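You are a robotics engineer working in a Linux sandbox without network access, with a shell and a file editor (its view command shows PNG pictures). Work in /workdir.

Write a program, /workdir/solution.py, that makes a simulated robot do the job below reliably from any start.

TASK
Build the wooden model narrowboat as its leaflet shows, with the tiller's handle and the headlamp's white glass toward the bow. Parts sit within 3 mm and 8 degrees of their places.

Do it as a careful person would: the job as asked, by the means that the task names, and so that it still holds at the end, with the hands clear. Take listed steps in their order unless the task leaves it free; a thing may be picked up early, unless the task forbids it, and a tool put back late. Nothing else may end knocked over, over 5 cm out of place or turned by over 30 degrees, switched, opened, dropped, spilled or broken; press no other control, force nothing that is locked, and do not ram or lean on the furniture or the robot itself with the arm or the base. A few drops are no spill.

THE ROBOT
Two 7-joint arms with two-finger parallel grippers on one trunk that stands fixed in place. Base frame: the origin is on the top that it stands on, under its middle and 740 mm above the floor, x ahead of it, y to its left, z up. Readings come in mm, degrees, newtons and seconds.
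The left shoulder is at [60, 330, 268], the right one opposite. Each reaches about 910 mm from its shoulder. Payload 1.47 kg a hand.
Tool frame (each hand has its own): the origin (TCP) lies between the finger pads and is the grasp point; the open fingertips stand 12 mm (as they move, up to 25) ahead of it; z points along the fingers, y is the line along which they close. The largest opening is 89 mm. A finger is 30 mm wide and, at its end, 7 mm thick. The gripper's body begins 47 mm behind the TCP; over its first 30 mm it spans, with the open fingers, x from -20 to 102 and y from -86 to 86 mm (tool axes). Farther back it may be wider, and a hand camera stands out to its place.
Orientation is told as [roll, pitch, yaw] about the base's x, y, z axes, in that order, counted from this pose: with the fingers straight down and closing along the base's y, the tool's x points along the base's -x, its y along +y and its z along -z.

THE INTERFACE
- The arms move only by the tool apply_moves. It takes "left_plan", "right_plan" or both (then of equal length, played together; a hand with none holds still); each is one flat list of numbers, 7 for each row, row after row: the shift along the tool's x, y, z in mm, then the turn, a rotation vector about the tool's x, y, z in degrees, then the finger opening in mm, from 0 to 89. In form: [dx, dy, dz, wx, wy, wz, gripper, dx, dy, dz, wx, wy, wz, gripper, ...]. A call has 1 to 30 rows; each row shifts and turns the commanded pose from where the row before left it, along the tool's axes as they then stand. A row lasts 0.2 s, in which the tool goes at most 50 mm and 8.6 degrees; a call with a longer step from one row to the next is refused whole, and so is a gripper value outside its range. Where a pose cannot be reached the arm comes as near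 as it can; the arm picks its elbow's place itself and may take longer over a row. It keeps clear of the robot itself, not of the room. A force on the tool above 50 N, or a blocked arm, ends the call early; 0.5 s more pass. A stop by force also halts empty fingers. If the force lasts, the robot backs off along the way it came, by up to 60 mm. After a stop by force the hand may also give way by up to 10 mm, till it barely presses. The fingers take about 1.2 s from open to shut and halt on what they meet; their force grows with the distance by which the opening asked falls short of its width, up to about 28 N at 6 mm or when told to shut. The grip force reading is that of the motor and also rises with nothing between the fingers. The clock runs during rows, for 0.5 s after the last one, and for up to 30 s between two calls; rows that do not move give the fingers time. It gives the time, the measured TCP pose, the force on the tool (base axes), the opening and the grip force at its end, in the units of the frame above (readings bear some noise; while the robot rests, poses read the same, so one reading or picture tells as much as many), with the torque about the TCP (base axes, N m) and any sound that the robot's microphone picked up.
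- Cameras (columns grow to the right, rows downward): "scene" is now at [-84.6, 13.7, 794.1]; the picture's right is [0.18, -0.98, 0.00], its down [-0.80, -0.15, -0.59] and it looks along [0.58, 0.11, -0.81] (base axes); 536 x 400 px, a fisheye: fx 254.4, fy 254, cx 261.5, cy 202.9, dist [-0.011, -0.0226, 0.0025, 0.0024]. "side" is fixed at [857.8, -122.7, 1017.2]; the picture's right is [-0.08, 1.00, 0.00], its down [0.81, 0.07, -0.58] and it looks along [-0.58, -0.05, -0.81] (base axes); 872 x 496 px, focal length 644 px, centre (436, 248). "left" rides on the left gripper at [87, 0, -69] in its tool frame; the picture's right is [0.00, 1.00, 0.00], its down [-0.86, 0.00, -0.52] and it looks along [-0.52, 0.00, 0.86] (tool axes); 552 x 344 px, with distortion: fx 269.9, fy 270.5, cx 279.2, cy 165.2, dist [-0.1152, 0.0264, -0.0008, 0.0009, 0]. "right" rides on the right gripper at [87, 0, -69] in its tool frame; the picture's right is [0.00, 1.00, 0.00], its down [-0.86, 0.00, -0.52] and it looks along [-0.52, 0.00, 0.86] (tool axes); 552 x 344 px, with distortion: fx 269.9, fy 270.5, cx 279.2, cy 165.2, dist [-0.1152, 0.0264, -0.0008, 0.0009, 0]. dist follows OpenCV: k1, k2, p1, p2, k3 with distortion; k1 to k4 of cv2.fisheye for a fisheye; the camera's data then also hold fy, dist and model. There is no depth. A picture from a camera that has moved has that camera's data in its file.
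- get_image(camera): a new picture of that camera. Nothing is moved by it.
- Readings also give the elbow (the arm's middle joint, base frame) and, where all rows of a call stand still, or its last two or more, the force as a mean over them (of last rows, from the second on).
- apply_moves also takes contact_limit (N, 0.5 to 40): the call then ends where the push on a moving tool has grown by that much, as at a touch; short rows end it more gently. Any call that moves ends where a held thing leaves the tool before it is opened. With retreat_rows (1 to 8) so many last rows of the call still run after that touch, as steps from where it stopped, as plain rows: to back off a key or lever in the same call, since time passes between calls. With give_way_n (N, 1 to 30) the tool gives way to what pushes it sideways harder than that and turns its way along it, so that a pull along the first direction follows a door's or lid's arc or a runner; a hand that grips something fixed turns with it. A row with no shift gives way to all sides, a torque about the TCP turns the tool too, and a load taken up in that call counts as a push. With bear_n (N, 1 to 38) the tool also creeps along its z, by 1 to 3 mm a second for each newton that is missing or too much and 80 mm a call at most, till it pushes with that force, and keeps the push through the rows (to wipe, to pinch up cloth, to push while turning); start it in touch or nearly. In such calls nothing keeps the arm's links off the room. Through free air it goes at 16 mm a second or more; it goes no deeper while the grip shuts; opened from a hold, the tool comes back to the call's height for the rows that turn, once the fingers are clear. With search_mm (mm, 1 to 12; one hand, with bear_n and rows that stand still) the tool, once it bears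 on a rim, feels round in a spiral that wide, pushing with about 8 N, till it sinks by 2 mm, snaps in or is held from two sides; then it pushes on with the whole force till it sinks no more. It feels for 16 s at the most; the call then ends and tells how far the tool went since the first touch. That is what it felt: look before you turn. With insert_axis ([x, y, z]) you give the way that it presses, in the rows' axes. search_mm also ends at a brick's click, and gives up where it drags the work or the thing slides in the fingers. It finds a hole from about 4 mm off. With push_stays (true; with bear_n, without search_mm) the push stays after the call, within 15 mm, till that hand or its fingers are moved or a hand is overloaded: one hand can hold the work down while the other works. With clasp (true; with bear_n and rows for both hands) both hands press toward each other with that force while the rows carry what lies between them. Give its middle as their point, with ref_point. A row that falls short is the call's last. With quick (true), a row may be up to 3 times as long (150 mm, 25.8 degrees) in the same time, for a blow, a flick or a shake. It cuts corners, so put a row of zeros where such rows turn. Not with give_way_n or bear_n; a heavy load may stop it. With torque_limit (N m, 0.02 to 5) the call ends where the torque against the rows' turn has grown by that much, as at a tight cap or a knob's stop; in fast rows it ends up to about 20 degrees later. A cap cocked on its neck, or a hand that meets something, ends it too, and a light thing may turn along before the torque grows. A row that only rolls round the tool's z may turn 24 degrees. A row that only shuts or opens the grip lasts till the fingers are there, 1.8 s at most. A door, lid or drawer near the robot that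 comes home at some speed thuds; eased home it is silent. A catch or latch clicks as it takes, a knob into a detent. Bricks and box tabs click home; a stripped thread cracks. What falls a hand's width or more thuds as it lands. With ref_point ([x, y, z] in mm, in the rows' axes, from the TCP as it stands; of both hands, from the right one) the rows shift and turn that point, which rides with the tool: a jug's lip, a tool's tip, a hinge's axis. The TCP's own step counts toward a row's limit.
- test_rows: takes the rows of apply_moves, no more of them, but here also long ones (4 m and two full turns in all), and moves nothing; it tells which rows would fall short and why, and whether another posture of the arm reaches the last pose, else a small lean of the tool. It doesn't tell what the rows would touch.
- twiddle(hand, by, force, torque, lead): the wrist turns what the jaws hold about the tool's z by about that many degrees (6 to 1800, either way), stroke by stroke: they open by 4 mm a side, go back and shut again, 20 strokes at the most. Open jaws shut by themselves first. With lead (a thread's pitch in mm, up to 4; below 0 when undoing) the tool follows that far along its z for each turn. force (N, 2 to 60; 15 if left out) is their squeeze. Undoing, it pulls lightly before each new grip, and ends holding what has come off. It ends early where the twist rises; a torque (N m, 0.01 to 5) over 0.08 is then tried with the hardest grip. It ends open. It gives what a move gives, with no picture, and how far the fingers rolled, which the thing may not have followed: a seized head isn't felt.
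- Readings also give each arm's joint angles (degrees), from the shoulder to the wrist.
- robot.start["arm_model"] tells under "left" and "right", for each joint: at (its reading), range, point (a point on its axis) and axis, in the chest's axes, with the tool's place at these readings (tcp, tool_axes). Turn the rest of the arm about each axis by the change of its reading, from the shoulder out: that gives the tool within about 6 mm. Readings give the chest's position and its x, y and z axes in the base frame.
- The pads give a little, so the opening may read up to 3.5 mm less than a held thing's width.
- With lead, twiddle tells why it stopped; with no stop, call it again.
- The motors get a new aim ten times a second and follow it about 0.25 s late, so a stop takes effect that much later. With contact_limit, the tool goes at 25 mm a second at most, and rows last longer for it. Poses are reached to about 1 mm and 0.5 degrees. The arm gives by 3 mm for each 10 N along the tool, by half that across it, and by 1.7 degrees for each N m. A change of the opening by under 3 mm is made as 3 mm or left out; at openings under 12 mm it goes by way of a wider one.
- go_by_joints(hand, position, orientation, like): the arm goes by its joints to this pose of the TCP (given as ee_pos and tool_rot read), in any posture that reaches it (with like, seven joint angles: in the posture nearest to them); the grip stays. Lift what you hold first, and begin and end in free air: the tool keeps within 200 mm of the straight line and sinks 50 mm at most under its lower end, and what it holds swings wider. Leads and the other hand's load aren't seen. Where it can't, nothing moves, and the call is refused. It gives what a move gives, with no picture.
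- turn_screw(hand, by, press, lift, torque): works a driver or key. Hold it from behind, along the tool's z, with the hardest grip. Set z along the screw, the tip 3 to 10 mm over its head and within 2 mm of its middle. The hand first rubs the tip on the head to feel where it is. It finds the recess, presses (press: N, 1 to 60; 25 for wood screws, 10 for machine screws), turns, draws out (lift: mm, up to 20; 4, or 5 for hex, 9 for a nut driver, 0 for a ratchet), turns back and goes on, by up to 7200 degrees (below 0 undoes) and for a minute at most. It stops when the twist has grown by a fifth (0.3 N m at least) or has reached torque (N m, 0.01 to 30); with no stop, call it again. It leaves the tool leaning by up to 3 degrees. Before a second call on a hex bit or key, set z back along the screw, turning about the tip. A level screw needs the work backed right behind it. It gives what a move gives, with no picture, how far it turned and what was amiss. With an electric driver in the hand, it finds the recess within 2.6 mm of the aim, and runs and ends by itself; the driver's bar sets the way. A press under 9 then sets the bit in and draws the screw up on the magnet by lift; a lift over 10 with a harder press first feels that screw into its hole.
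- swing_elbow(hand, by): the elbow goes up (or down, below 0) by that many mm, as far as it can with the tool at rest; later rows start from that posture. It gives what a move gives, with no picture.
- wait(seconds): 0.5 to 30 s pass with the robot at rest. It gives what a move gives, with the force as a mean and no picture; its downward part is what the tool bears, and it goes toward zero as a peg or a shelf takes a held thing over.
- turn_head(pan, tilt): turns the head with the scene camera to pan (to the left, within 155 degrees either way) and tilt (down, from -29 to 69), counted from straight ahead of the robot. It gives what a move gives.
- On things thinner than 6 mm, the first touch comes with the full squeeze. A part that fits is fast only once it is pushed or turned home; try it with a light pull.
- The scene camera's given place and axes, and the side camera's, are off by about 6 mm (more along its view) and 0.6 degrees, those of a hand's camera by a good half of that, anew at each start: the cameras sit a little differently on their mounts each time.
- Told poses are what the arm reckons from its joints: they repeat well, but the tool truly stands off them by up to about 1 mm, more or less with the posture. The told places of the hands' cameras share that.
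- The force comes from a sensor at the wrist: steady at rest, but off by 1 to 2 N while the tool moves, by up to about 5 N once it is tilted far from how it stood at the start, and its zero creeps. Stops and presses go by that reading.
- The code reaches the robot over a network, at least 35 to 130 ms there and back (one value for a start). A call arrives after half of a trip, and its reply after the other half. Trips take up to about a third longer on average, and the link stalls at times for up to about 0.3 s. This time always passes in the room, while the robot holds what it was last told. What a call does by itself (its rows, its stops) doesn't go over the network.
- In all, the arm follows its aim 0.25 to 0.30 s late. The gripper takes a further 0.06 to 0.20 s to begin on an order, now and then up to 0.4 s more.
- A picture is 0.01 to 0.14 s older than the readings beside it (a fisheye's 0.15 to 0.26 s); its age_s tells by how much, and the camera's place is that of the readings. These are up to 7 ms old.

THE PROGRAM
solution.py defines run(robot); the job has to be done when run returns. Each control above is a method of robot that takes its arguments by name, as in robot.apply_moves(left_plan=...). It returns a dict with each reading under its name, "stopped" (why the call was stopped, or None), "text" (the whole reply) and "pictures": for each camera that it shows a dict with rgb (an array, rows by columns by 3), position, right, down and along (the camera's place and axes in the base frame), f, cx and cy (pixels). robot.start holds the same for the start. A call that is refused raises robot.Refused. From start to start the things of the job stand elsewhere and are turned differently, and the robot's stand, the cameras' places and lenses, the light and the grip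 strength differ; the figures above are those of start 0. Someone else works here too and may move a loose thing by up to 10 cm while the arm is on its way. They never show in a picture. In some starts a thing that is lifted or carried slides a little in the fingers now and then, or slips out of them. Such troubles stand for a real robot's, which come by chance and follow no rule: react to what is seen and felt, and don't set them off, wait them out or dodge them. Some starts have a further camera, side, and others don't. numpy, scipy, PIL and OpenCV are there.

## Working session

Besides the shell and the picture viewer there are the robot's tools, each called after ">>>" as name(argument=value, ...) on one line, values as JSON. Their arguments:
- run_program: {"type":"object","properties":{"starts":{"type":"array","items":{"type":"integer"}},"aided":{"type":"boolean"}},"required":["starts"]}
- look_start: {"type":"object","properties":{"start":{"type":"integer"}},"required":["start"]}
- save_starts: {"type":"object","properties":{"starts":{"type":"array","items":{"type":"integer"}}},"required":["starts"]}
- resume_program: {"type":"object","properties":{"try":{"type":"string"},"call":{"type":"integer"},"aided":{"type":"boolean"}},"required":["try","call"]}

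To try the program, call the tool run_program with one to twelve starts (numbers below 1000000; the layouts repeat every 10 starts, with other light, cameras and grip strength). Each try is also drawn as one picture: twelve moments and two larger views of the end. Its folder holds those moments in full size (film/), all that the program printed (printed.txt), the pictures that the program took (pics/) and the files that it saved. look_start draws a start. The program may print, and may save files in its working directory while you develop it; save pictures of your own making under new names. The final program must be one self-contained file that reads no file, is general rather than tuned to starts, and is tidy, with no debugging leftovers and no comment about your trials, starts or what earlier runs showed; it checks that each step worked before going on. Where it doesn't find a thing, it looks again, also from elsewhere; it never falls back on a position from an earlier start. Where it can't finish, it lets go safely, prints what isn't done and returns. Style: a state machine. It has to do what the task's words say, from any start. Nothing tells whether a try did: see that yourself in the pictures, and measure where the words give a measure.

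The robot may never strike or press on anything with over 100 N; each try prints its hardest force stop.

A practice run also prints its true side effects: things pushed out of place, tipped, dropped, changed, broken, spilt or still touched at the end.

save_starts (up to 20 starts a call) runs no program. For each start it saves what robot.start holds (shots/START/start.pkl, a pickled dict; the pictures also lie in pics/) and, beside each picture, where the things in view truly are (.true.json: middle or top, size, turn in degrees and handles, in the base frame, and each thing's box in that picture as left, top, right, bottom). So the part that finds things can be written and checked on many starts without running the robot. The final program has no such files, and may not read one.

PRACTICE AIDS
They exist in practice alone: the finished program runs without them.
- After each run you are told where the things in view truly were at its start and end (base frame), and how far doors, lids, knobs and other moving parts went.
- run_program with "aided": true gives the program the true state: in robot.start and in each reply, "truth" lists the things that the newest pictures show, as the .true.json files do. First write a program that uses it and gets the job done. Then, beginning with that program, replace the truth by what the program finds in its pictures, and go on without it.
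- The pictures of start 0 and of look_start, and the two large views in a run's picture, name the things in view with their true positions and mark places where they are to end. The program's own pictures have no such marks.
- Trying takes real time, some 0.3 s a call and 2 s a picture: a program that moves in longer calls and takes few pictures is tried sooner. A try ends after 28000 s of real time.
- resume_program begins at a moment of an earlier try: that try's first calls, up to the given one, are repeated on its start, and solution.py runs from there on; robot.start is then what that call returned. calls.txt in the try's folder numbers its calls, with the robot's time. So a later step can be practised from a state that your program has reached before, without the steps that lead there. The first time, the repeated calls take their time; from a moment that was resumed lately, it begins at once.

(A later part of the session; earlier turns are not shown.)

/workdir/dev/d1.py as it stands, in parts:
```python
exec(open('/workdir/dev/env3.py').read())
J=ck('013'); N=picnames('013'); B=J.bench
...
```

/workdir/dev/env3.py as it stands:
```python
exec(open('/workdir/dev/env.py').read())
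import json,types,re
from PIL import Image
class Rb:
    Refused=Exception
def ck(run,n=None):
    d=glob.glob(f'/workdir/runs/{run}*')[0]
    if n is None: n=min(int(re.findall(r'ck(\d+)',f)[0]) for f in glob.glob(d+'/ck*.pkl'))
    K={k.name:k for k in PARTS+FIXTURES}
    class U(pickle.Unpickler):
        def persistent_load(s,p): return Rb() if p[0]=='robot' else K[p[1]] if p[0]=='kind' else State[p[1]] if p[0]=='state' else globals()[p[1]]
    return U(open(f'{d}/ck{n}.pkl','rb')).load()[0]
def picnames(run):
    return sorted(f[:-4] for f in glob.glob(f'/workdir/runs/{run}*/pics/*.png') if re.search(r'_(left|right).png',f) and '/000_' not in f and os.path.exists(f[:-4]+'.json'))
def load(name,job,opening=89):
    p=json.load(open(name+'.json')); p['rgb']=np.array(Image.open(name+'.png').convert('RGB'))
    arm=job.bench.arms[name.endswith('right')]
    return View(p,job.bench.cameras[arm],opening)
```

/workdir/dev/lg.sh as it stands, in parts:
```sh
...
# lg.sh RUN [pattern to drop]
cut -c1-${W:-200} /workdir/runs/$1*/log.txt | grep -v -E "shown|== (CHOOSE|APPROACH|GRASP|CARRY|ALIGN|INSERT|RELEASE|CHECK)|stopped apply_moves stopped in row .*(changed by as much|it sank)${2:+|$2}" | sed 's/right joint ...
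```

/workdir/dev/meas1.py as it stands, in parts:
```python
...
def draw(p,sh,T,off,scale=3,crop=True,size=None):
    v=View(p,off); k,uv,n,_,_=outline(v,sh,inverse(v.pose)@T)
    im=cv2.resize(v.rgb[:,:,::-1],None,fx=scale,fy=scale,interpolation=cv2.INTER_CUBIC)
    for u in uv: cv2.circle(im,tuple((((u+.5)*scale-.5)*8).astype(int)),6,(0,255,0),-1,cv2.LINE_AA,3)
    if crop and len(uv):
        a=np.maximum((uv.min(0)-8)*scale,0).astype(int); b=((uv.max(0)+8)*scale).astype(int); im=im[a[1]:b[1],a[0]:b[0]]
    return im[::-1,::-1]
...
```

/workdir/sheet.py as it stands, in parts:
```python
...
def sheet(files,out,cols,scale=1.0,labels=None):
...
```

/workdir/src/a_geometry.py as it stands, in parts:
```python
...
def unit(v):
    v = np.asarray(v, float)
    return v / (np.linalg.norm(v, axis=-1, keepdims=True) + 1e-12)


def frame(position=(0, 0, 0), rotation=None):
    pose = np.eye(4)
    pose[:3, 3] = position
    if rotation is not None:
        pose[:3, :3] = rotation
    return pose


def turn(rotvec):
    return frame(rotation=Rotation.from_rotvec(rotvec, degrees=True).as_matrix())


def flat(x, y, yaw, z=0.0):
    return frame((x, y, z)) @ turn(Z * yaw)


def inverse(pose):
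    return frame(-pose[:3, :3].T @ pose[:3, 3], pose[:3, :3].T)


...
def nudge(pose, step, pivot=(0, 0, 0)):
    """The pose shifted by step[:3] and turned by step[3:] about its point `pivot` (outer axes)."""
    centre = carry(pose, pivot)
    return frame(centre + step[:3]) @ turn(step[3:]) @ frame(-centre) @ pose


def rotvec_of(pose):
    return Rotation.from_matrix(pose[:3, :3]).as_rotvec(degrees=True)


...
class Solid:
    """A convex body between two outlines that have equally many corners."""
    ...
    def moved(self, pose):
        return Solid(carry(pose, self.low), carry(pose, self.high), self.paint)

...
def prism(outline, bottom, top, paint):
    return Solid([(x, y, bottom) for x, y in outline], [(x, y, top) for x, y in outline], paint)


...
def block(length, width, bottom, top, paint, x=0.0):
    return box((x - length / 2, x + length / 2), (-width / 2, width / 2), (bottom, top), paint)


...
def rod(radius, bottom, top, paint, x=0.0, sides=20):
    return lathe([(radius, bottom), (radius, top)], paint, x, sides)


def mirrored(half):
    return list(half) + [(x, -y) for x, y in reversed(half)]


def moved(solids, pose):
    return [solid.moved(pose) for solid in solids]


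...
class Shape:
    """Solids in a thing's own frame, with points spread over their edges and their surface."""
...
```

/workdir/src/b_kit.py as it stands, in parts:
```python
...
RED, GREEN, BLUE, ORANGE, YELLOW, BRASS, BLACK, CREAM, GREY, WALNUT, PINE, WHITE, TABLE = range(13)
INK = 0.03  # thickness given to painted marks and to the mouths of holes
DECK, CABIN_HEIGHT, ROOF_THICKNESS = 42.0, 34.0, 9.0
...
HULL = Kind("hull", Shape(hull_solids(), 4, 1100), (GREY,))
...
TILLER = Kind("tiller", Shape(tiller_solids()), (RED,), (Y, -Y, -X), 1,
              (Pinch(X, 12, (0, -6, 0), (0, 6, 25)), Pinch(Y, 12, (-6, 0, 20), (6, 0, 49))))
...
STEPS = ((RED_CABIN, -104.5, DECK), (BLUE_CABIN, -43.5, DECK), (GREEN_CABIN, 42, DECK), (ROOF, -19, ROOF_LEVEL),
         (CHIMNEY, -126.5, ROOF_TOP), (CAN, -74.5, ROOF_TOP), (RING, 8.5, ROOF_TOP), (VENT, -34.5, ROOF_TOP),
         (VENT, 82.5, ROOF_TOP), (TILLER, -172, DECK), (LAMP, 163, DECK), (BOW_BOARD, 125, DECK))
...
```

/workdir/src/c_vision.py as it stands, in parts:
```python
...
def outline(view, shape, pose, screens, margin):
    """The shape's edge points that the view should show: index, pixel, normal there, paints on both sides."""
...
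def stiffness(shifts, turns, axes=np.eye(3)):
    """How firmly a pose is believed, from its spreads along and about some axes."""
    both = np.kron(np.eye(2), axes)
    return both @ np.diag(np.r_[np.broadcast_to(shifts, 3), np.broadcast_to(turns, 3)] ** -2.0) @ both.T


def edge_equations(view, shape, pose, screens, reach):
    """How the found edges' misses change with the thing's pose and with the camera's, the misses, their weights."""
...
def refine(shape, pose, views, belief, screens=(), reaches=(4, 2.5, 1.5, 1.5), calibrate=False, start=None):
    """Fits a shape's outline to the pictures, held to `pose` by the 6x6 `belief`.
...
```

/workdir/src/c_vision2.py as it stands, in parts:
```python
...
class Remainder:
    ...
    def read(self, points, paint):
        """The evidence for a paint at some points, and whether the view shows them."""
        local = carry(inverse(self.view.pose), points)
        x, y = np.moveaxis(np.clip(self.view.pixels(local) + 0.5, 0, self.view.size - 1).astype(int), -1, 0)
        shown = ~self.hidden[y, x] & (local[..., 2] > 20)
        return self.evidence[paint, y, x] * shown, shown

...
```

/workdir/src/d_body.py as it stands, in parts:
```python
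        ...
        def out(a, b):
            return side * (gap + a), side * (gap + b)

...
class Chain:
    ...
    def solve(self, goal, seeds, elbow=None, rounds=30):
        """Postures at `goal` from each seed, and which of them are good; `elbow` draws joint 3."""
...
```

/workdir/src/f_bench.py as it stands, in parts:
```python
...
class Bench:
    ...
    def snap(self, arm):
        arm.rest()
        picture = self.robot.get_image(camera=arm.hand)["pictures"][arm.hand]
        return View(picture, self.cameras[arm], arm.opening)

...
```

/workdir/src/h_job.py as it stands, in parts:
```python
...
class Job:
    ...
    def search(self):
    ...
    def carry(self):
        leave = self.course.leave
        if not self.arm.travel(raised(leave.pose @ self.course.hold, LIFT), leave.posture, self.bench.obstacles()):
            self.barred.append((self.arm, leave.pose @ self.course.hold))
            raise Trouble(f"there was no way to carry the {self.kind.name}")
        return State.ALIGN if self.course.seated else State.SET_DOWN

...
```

View /workdir/v/a.png

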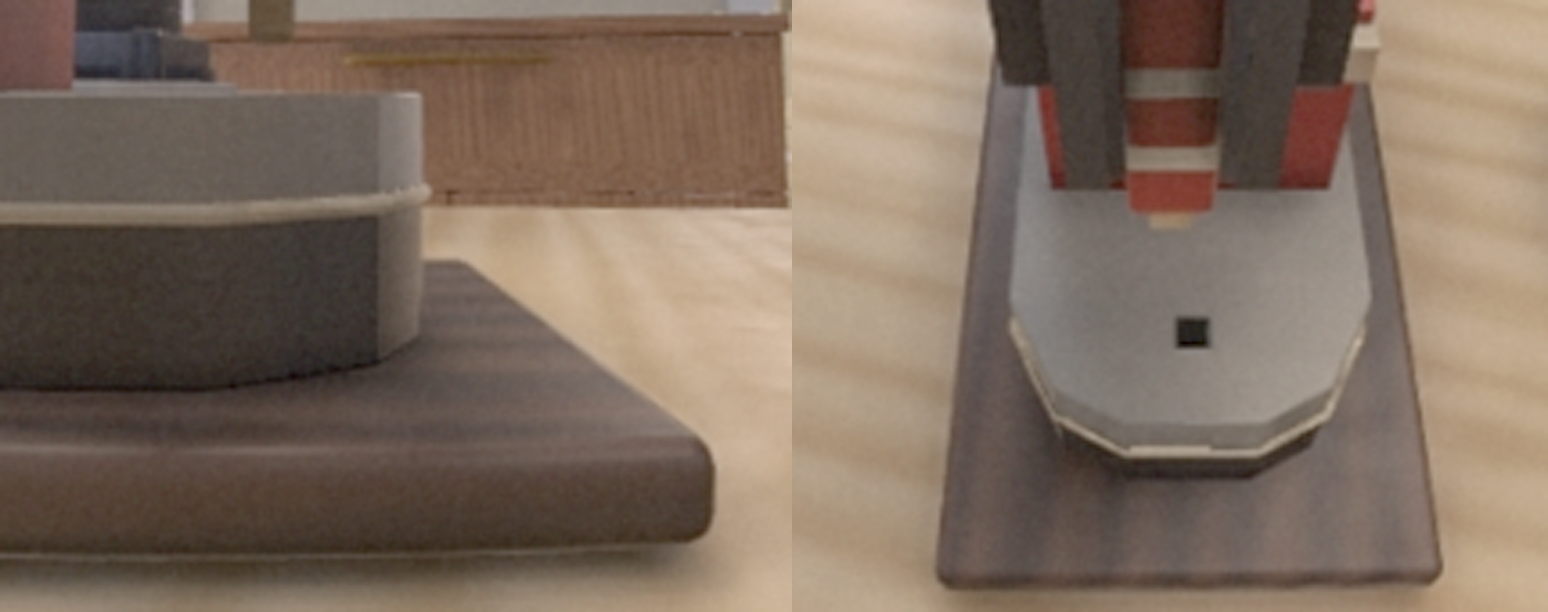

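```bash
cd /workdir && cat > dev/pfit.py <<'EOF'
exec(open('/workdir/dev/env3.py').read())
from scipy.spatial import cKDTree
def pfit(items,build,P,fixed=(),sig=(0.5,0.1),reaches=(3,2.5,2,1.5,1.5),psig=2):
    """items: list of [view,pose,screens,(shift,turn sigma)]"""
    names=[k for k in P if k not in fixed]; P=dict(P); P0=dict(P); base=[it[1] for it in items]
    for reach in reaches:
        sh=build(P); D=[]
        for k in names:
            s2=build({**P,k:P[k]+1e-3}); d=(s2.edge-sh.edge if len(s2.edge)==len(sh.edge) else s2.edge[cKDTree(s2.edge).query(sh.edge)[1]]-sh.edge)/1e-3
            d[abs(d).max(1)>4]=0; D.append(d)
        D=np.array(D); n=len(names); M=n+6*len(items); R=[];E=[];Wt=[]
        for i,(v,T,scr,_) in enumerate(items):
            idx,px,nm,pa=outline(v,sh,T,scr,2.5)
            if len(idx)<6: continue
            rates,s,c=edge_equations(v,sh,T,scr,reach) if reach<=2.5 else (None,)*3
            if rates is None:
                idx,px,nm,pa=outline(v,sh,T,scr,reach); rates,s,c=edge_equations(v,sh,T,scr,reach)
            if len(s)!=len(idx): continue
            J=np.zeros((len(s),M)); J[:,n+6*i:n+6*i+6]=rates[:,:6]; J[:,:n]=np.einsum('pkj,kj->kp',D[:,idx]@T[:3,:3].T,rates[:,:3])
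            R.append(J);E.append(s);Wt.append(c*min(1,150/(c.sum()+1)))
        R,E,Wt=map(np.concatenate,(R,E,Wt))
        pr=np.r_[np.full(n,psig**-2.),np.concatenate([np.repeat(np.array(it[3],float)**-2,3) for it in items])]
        dr=np.r_[[P[k]-P0[k] for k in names],np.concatenate([np.r_[carry(it[1],sh.centre)-carry(b,sh.centre),rotvec_of(it[1]@inverse(b))] for it,b in zip(items,base)])]
        st=np.zeros(M)
        for soft in (3,2,1.3,1,1):
            w=Wt/((reach/4)**2+((E-R@st)/soft)**2); H=R.T@(R*w[:,None])+np.diag(pr); st=np.linalg.solve(H,R.T@(w*E)-pr*dr)
        for k,d in zip(names,st): P[k]+=d
        for i,it in enumerate(items): it[1]=nudge(it[1],st[n+6*i:n+6*i+6],sh.centre)
    print('med',np.median(abs(E-R@st)[Wt>.1]).round(3),len(E),{k:round(float(P[k]),2) for k in P})
    return P,build(P)
def logged(run,tag):
    """[(call, picture name, pose)] for log lines of a tag"""
    d=glob.glob(f'/workdir/runs/{run}*')[0]; calls=[l.split() for l in open(d+'/calls.txt')]; N=picnames(run)
    shots=[int(c[0]) for c in calls if c[-1]=='get_image']; out=[]
    L=open(d+'/log.txt').read().splitlines(); first=int(L[0].split()[1][1:]); N=sorted(N,key=lambda n:int(os.path.basename(n).split('_')[0]))
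    if len(N)!=len(shots): shots=[s for s in shots if s>first] if shots[-1]>first and shots[0]<first and len([s for s in shots if s>first])==len(N) else [s+first for s in shots]
    kind=None
    for l in L:
        w=l.split()
        if len(w)>3 and w[2]=='==': kind=' '.join(w[4:-1])
        if len(w)>2 and w[2]==tag:
            m=[float(x) for x in re.search(r'<(.*?)>',l).group(1).replace('|','').split()]; c=int(w[1][1:])
            out.append((c,N[max(k for k,s in enumerate(shots) if s<=c)],frame(m[:3])@turn(m[3:]),kind))
    return out
EOF
cat > dev/m2.py <<'EOF'
exec(open('/workdir/dev/pfit.py').read())
def grown(o,d):
    o=np.array(o,float); e=unit(np.roll(o,-1,0)-o); n=e[:,::-1]*[-1,1]; m=n+np.roll(n,1,0); return o+d*m/(m*n).sum(1)[:,None]
def hull(P):
    h=P['h']; o=mirrored([(P['x0'],P['y0']),(P['x1'],P['y1']),(P['x2'],P['w']),(P['x3'],P['w']),(P['x4'],P['y4']),(P['x5'],P['y5']),(P['x6'],P['y6'])])
    def ring(o,z): return [(x,y,z) for x,y in o]
    b=mirrored([(-P['L']/2,P['W']/2),(P['L']/2,P['W']/2)]); c=P['c']; bh=P['bh']
    lv=[ring(grown(b,-c),0),ring(b,c),ring(b,bh-c),ring(grown(b,-c),bh)]
    S=[Solid(a,b_,WALNUT) for a,b_ in zip(lv,lv[1:])]+[prism(o,bh,P['sz'],BLACK),prism(o,P['sz'],h,GREY),prism(grown(o,P['sd']),P['sz']-P['st'],P['sz']+P['st'],CREAM),
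       block(P['q'],P['q'],h,h+INK,BLACK,P['t']),block(P['q'],P['q'],h,h+INK,BLACK,P['l']),block(P['sl'],P['sw'],h,h+INK,BLACK,P['s'])]
    for i in range(6): S+=rod(P['r'],h,h+P['ph'],PINE,P[f'p{i}'],12)
    return Shape(S,4)
P=dict(h=42,x0=-190,y0=12,x1=-183,y1=25,x2=-165,w=34,x3=110,x4=140,y4=29,x5=170,y5=17,x6=192,y6=2,L=420,W=100,bh=11,c=1.5,sz=30,sd=.8,st=.8,q=6.6,t=-172,l=163,s=125,sl=6.6,sw=24.8,r=2.9,ph=9,p0=-128.5,p1=-80.5,p2=-57.5,p3=-29.5,p4=-6.5,p5=90.5)
items=[]
for run in ('013','014'):
    J=ck(run); N=picnames(run); L=logged(run,'calibrated'); k0=3 if run=='013' else 4
    for arm,(a,b) in enumerate([(k0,k0+5),(2*k0+5,2*k0+10)]):
        V=[load(n,J) for n in N[a:b]]; T=refine(HULL.shape,J.bench.hull.pose,V,stiffness(3,1),reaches=(5,3,2,1.5)).pose
        items+=[[v,T,[],(0.6,0.15)] for v in V]
J=ck('015',564-4)
built=lambda T:[q for k,x,z in STEPS[:9] for q in moved(k.shape.solids,T@frame((x,0,z)))]
N=sorted(picnames('015'),key=lambda n:int(os.path.basename(n).split('_')[0]))
for n,T in [(N[-7],flat(209.8,-69.5,-77.1)),(N[-6],flat(209.8,-69.5,-77.1)),(N[-5],flat(210.5,-70.5,-77.5)),(N[-4],flat(211,-71.3,-77.2)),(N[-2],flat(211,-71.3,-77.2)),(N[-1],flat(211,-71.3,-77.2))]:
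    v=load(n,J,28 if n in (N[-5],N[-4]) else 12); T=refine(hull(P),T,[v],stiffness((2,2,1),(.2,.2,.6)),built(T),(8,5,3,2)).pose; print(n[-10:],T[:3,3],rotvec_of(T))
    items.append([v,T,built(T)+moved(TILLER.shape.solids,T@frame((-172,0,DECK))),(2,0.3)])
P,sh=pfit(items,hull,P,fixed=('L','W','c'),reaches=(3,2.5,2.5,2,2,1.5,1.5,1.5))
for it in items[::5]+items[-6:]: print(it[1][:3,3],rotvec_of(it[1]))
sheet([draw(it[0],[(sh,it[1])],2,False,it[2])[200:,200:950] for it in (items[-5],items[-6],items[-2],items[12])],'v/a.png',2)
EOF
python dev/m2.py; cat sheet.py | head -20
```

```text
/611_right [209.59 -70.34   0.23] [  0.19  -0.02 -77.39]
/615_right [210.96 -70.14   0.55] [  0.02   0.03 -77.13]
/623_right [205.24 -70.65  -0.74] [ -0.19   0.03 -77.01]
/632_right [211.   -71.28  -0.44] [ -0.09  -0.1  -77.11]
/641_right [211.1  -71.52  -0.01] [ -0.17  -0.14 -77.14]
/645_right [211.14 -71.51  -0.1 ] [ -0.09  -0.1  -77.09]
med 0.173 12089 {'h': 40.63, 'x0': -190.25, 'y0': 12.16, 'x1': -183.13, 'y1': 25.18, 'x2': -165.48, 'w': 34.08, 'x3': 110.37, 'x4': 140.55, 'y4': 29.03, 'x5': 170.25, 'y5': 17.23, 'x6': 192.33, 'y6': 2.28, 'L': 420.0, 'W': 100.0, 'bh': 10.42, 'c': 1.5, 'sz': 29.0, 'sd': 1.39, 'st': 1.0, 'q': 6.4, 't': -172.28, 'l': 163.57, 's': 125.39, 'sl': 6.22, 'sw': 24.71, 'r': 2.83, 'ph': 8.53, 'p0': -129.16, 'p1': -80.85, 'p2': -57.73, 'p3': -30.02, 'p4': -7.02, 'p5': 90.33}
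[209.71 -70.23   0.43] [ -0.03  -0.04 -77.12]
[211.07 -70.51   0.19] [ -0.12   0.04 -77.15]
[209.67 -70.15   0.58] [ -0.03  -0.08 -77.19]
[211.01 -70.46   0.02] [ -0.05   0.04 -77.11]
[209.14 -70.86   1.48] [  0.35  -0.12 -77.58]
[211.13 -71.41   0.21] [ -0.08   0.1  -77.09]
[209.14 -70.86   1.48] [  0.35  -0.12 -77.58]
[213.14 -70.39   1.87] [ -0.01  -0.01 -77.15]
[207.11 -70.87   0.79] [ -0.15   0.12 -77.19]
[210.92 -71.36   0.77] [ -0.29  -0.26 -77.14]
[211.14 -71.53   0.92] [ -0.35  -0.11 -77.13]
[211.13 -71.41   0.21] [ -0.08   0.1  -77.09]
import sys, cv2, numpy as np
def sheet(files,out,cols,scale=1.0,labels=None):
    ims=[cv2.imread(f) if isinstance(f,str) else f for f in files]
    h=max(i.shape[0] for i in ims); w=max(i.shape[1] for i in ims)
    rows=(len(ims)+cols-1)//cols
    S=np.zeros((rows*h,cols*w,3),np.uint8)
    for k,i in enumerate(ims):
        i=i.copy()
        lab=labels[k] if labels else (files[k][-28:] if isinstance(files[k],str) else '')
        cv2.putText(i,lab,(4,14),0,0.45,(0,255,255),1)
        S[k//cols*h:k//cols*h+i.shape[0],k%cols*w:k%cols*w+i.shape[1]]=i
    if scale!=1: S=cv2.resize(S,None,fx=scale,fy=scale,interpolation=cv2.INTER_CUBIC if scale>1 else cv2.INTER_AREA)
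    cv2.imwrite(out,S)
if __name__=='__main__':
    sheet(sys.argv[4:],sys.argv[1],int(sys.argv[2]),float(sys.argv[3]))
```

View /workdir/v/a.png

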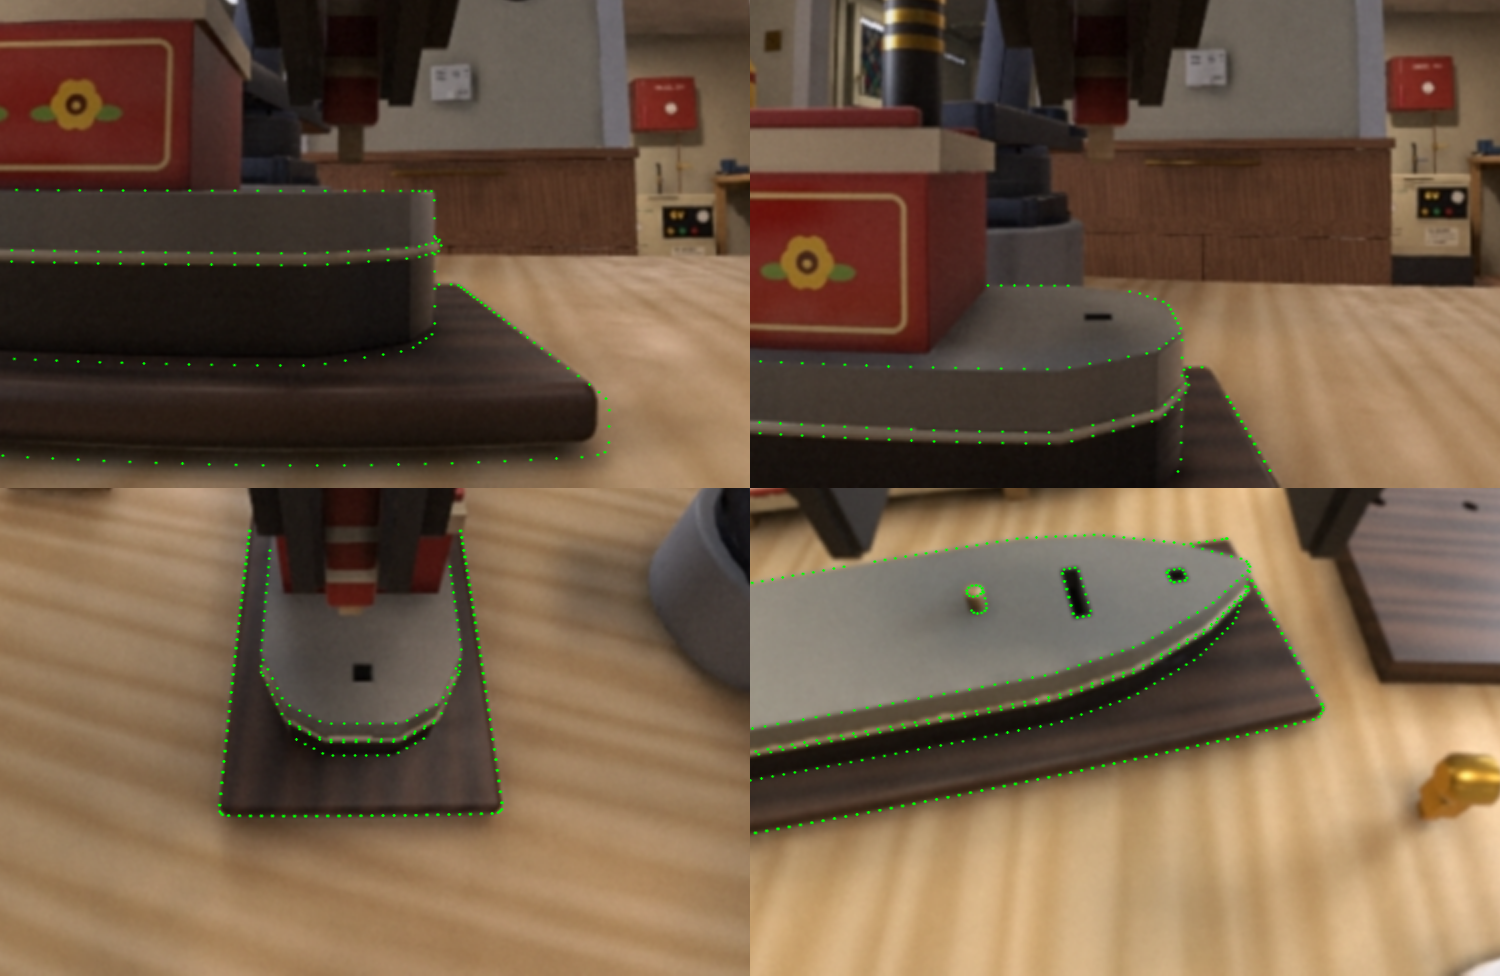

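```bash
cd /workdir && python - <<'EOF'
s=open('dev/m2.py').read()
s=s.replace("bh=11,c=1.5,sz=30,sd=.8,st=.8","bh=12,c=1.6,sz=30,sd=.9,st=.9")
s=s.replace("(N[-7],flat(209.8,-69.5,-77.1)),(N[-6],flat(209.8,-69.5,-77.1)),(N[-5],flat(210.5,-70.5,-77.5))","(N[-7],flat(209.5,-69.6,-77.1)),(N[-6],flat(209.5,-69.6,-77.1)),(N[-5],flat(209.5,-70.5,-77.5))")
s=s.replace("T=refine(hull(P),T,[v],stiffness((2,2,1),(.2,.2,.6)),built(T),(8,5,3,2)).pose","T=refine(hull(P),T,[v],stiffness((.3,1,.5),(.1,.1,.2)),built(T),(9,7,5,4,3,2)).pose")
s=s.replace("fixed=('L','W','c'),reaches=(3,","fixed=('L','W','h'),reaches=(5,4,3,").replace("(2,0.3)])","(0.7,0.15)])")
open('dev/m2.py','w').write(s)
EOF
python dev/m2.py
```

```text
/611_right [209.45 -70.53   0.34] [  0.01  -0.09 -77.09]
/615_right [209.6  -71.02   0.61] [ -0.02  -0.11 -77.3 ]
/623_right [209.22 -70.69   0.18] [  0.    -0.09 -77.27]
/632_right [210.97 -71.35  -0.91] [ -0.08  -0.1  -77.13]
/641_right [211.04 -71.57  -0.73] [ -0.1   -0.11 -77.17]
/645_right [211.06 -71.63  -0.79] [ -0.09  -0.1  -77.13]
med 0.169 12002 {'h': 42.0, 'x0': -190.06, 'y0': 11.97, 'x1': -183.13, 'y1': 24.91, 'x2': -165.34, 'w': 33.94, 'x3': 110.53, 'x4': 140.13, 'y4': 29.0, 'x5': 169.95, 'y5': 17.11, 'x6': 191.99, 'y6': 2.2, 'L': 420.0, 'W': 100.0, 'bh': 12.78, 'c': 3.4, 'sz': 30.37, 'sd': 1.41, 'st': 0.92, 'q': 6.41, 't': -172.1, 'l': 163.15, 's': 125.12, 'sl': 6.27, 'sw': 24.59, 'r': 2.87, 'ph': 8.36, 'p0': -129.14, 'p1': -80.96, 'p2': -58.0, 'p3': -30.17, 'p4': -7.17, 'p5': 90.18}
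[209.69 -70.2   -0.13] [  0.07  -0.13 -77.12]
[211.06 -70.5   -0.39] [ -0.02  -0.05 -77.16]
[209.65 -70.12   0.02] [  0.06  -0.15 -77.19]
[211.   -70.44  -0.56] [  0.04  -0.04 -77.11]
[209.76 -70.33   0.15] [  0.31  -0.03 -77.44]
[211.02 -71.01  -0.06] [ -0.11  -0.03 -77.1 ]
[209.76 -70.33   0.15] [  0.31  -0.03 -77.44]
[211.5  -70.17   0.29] [  0.08  -0.01 -77.45]
[211.24 -70.36   0.23] [  0.32  -0.19 -77.41]
[210.94 -70.81  -0.19] [ -0.2   -0.14 -77.09]
[211.01 -71.13   0.21] [ -0.27  -0.1  -77.14]
[211.02 -71.01  -0.06] [ -0.11  -0.03 -77.1 ]
```

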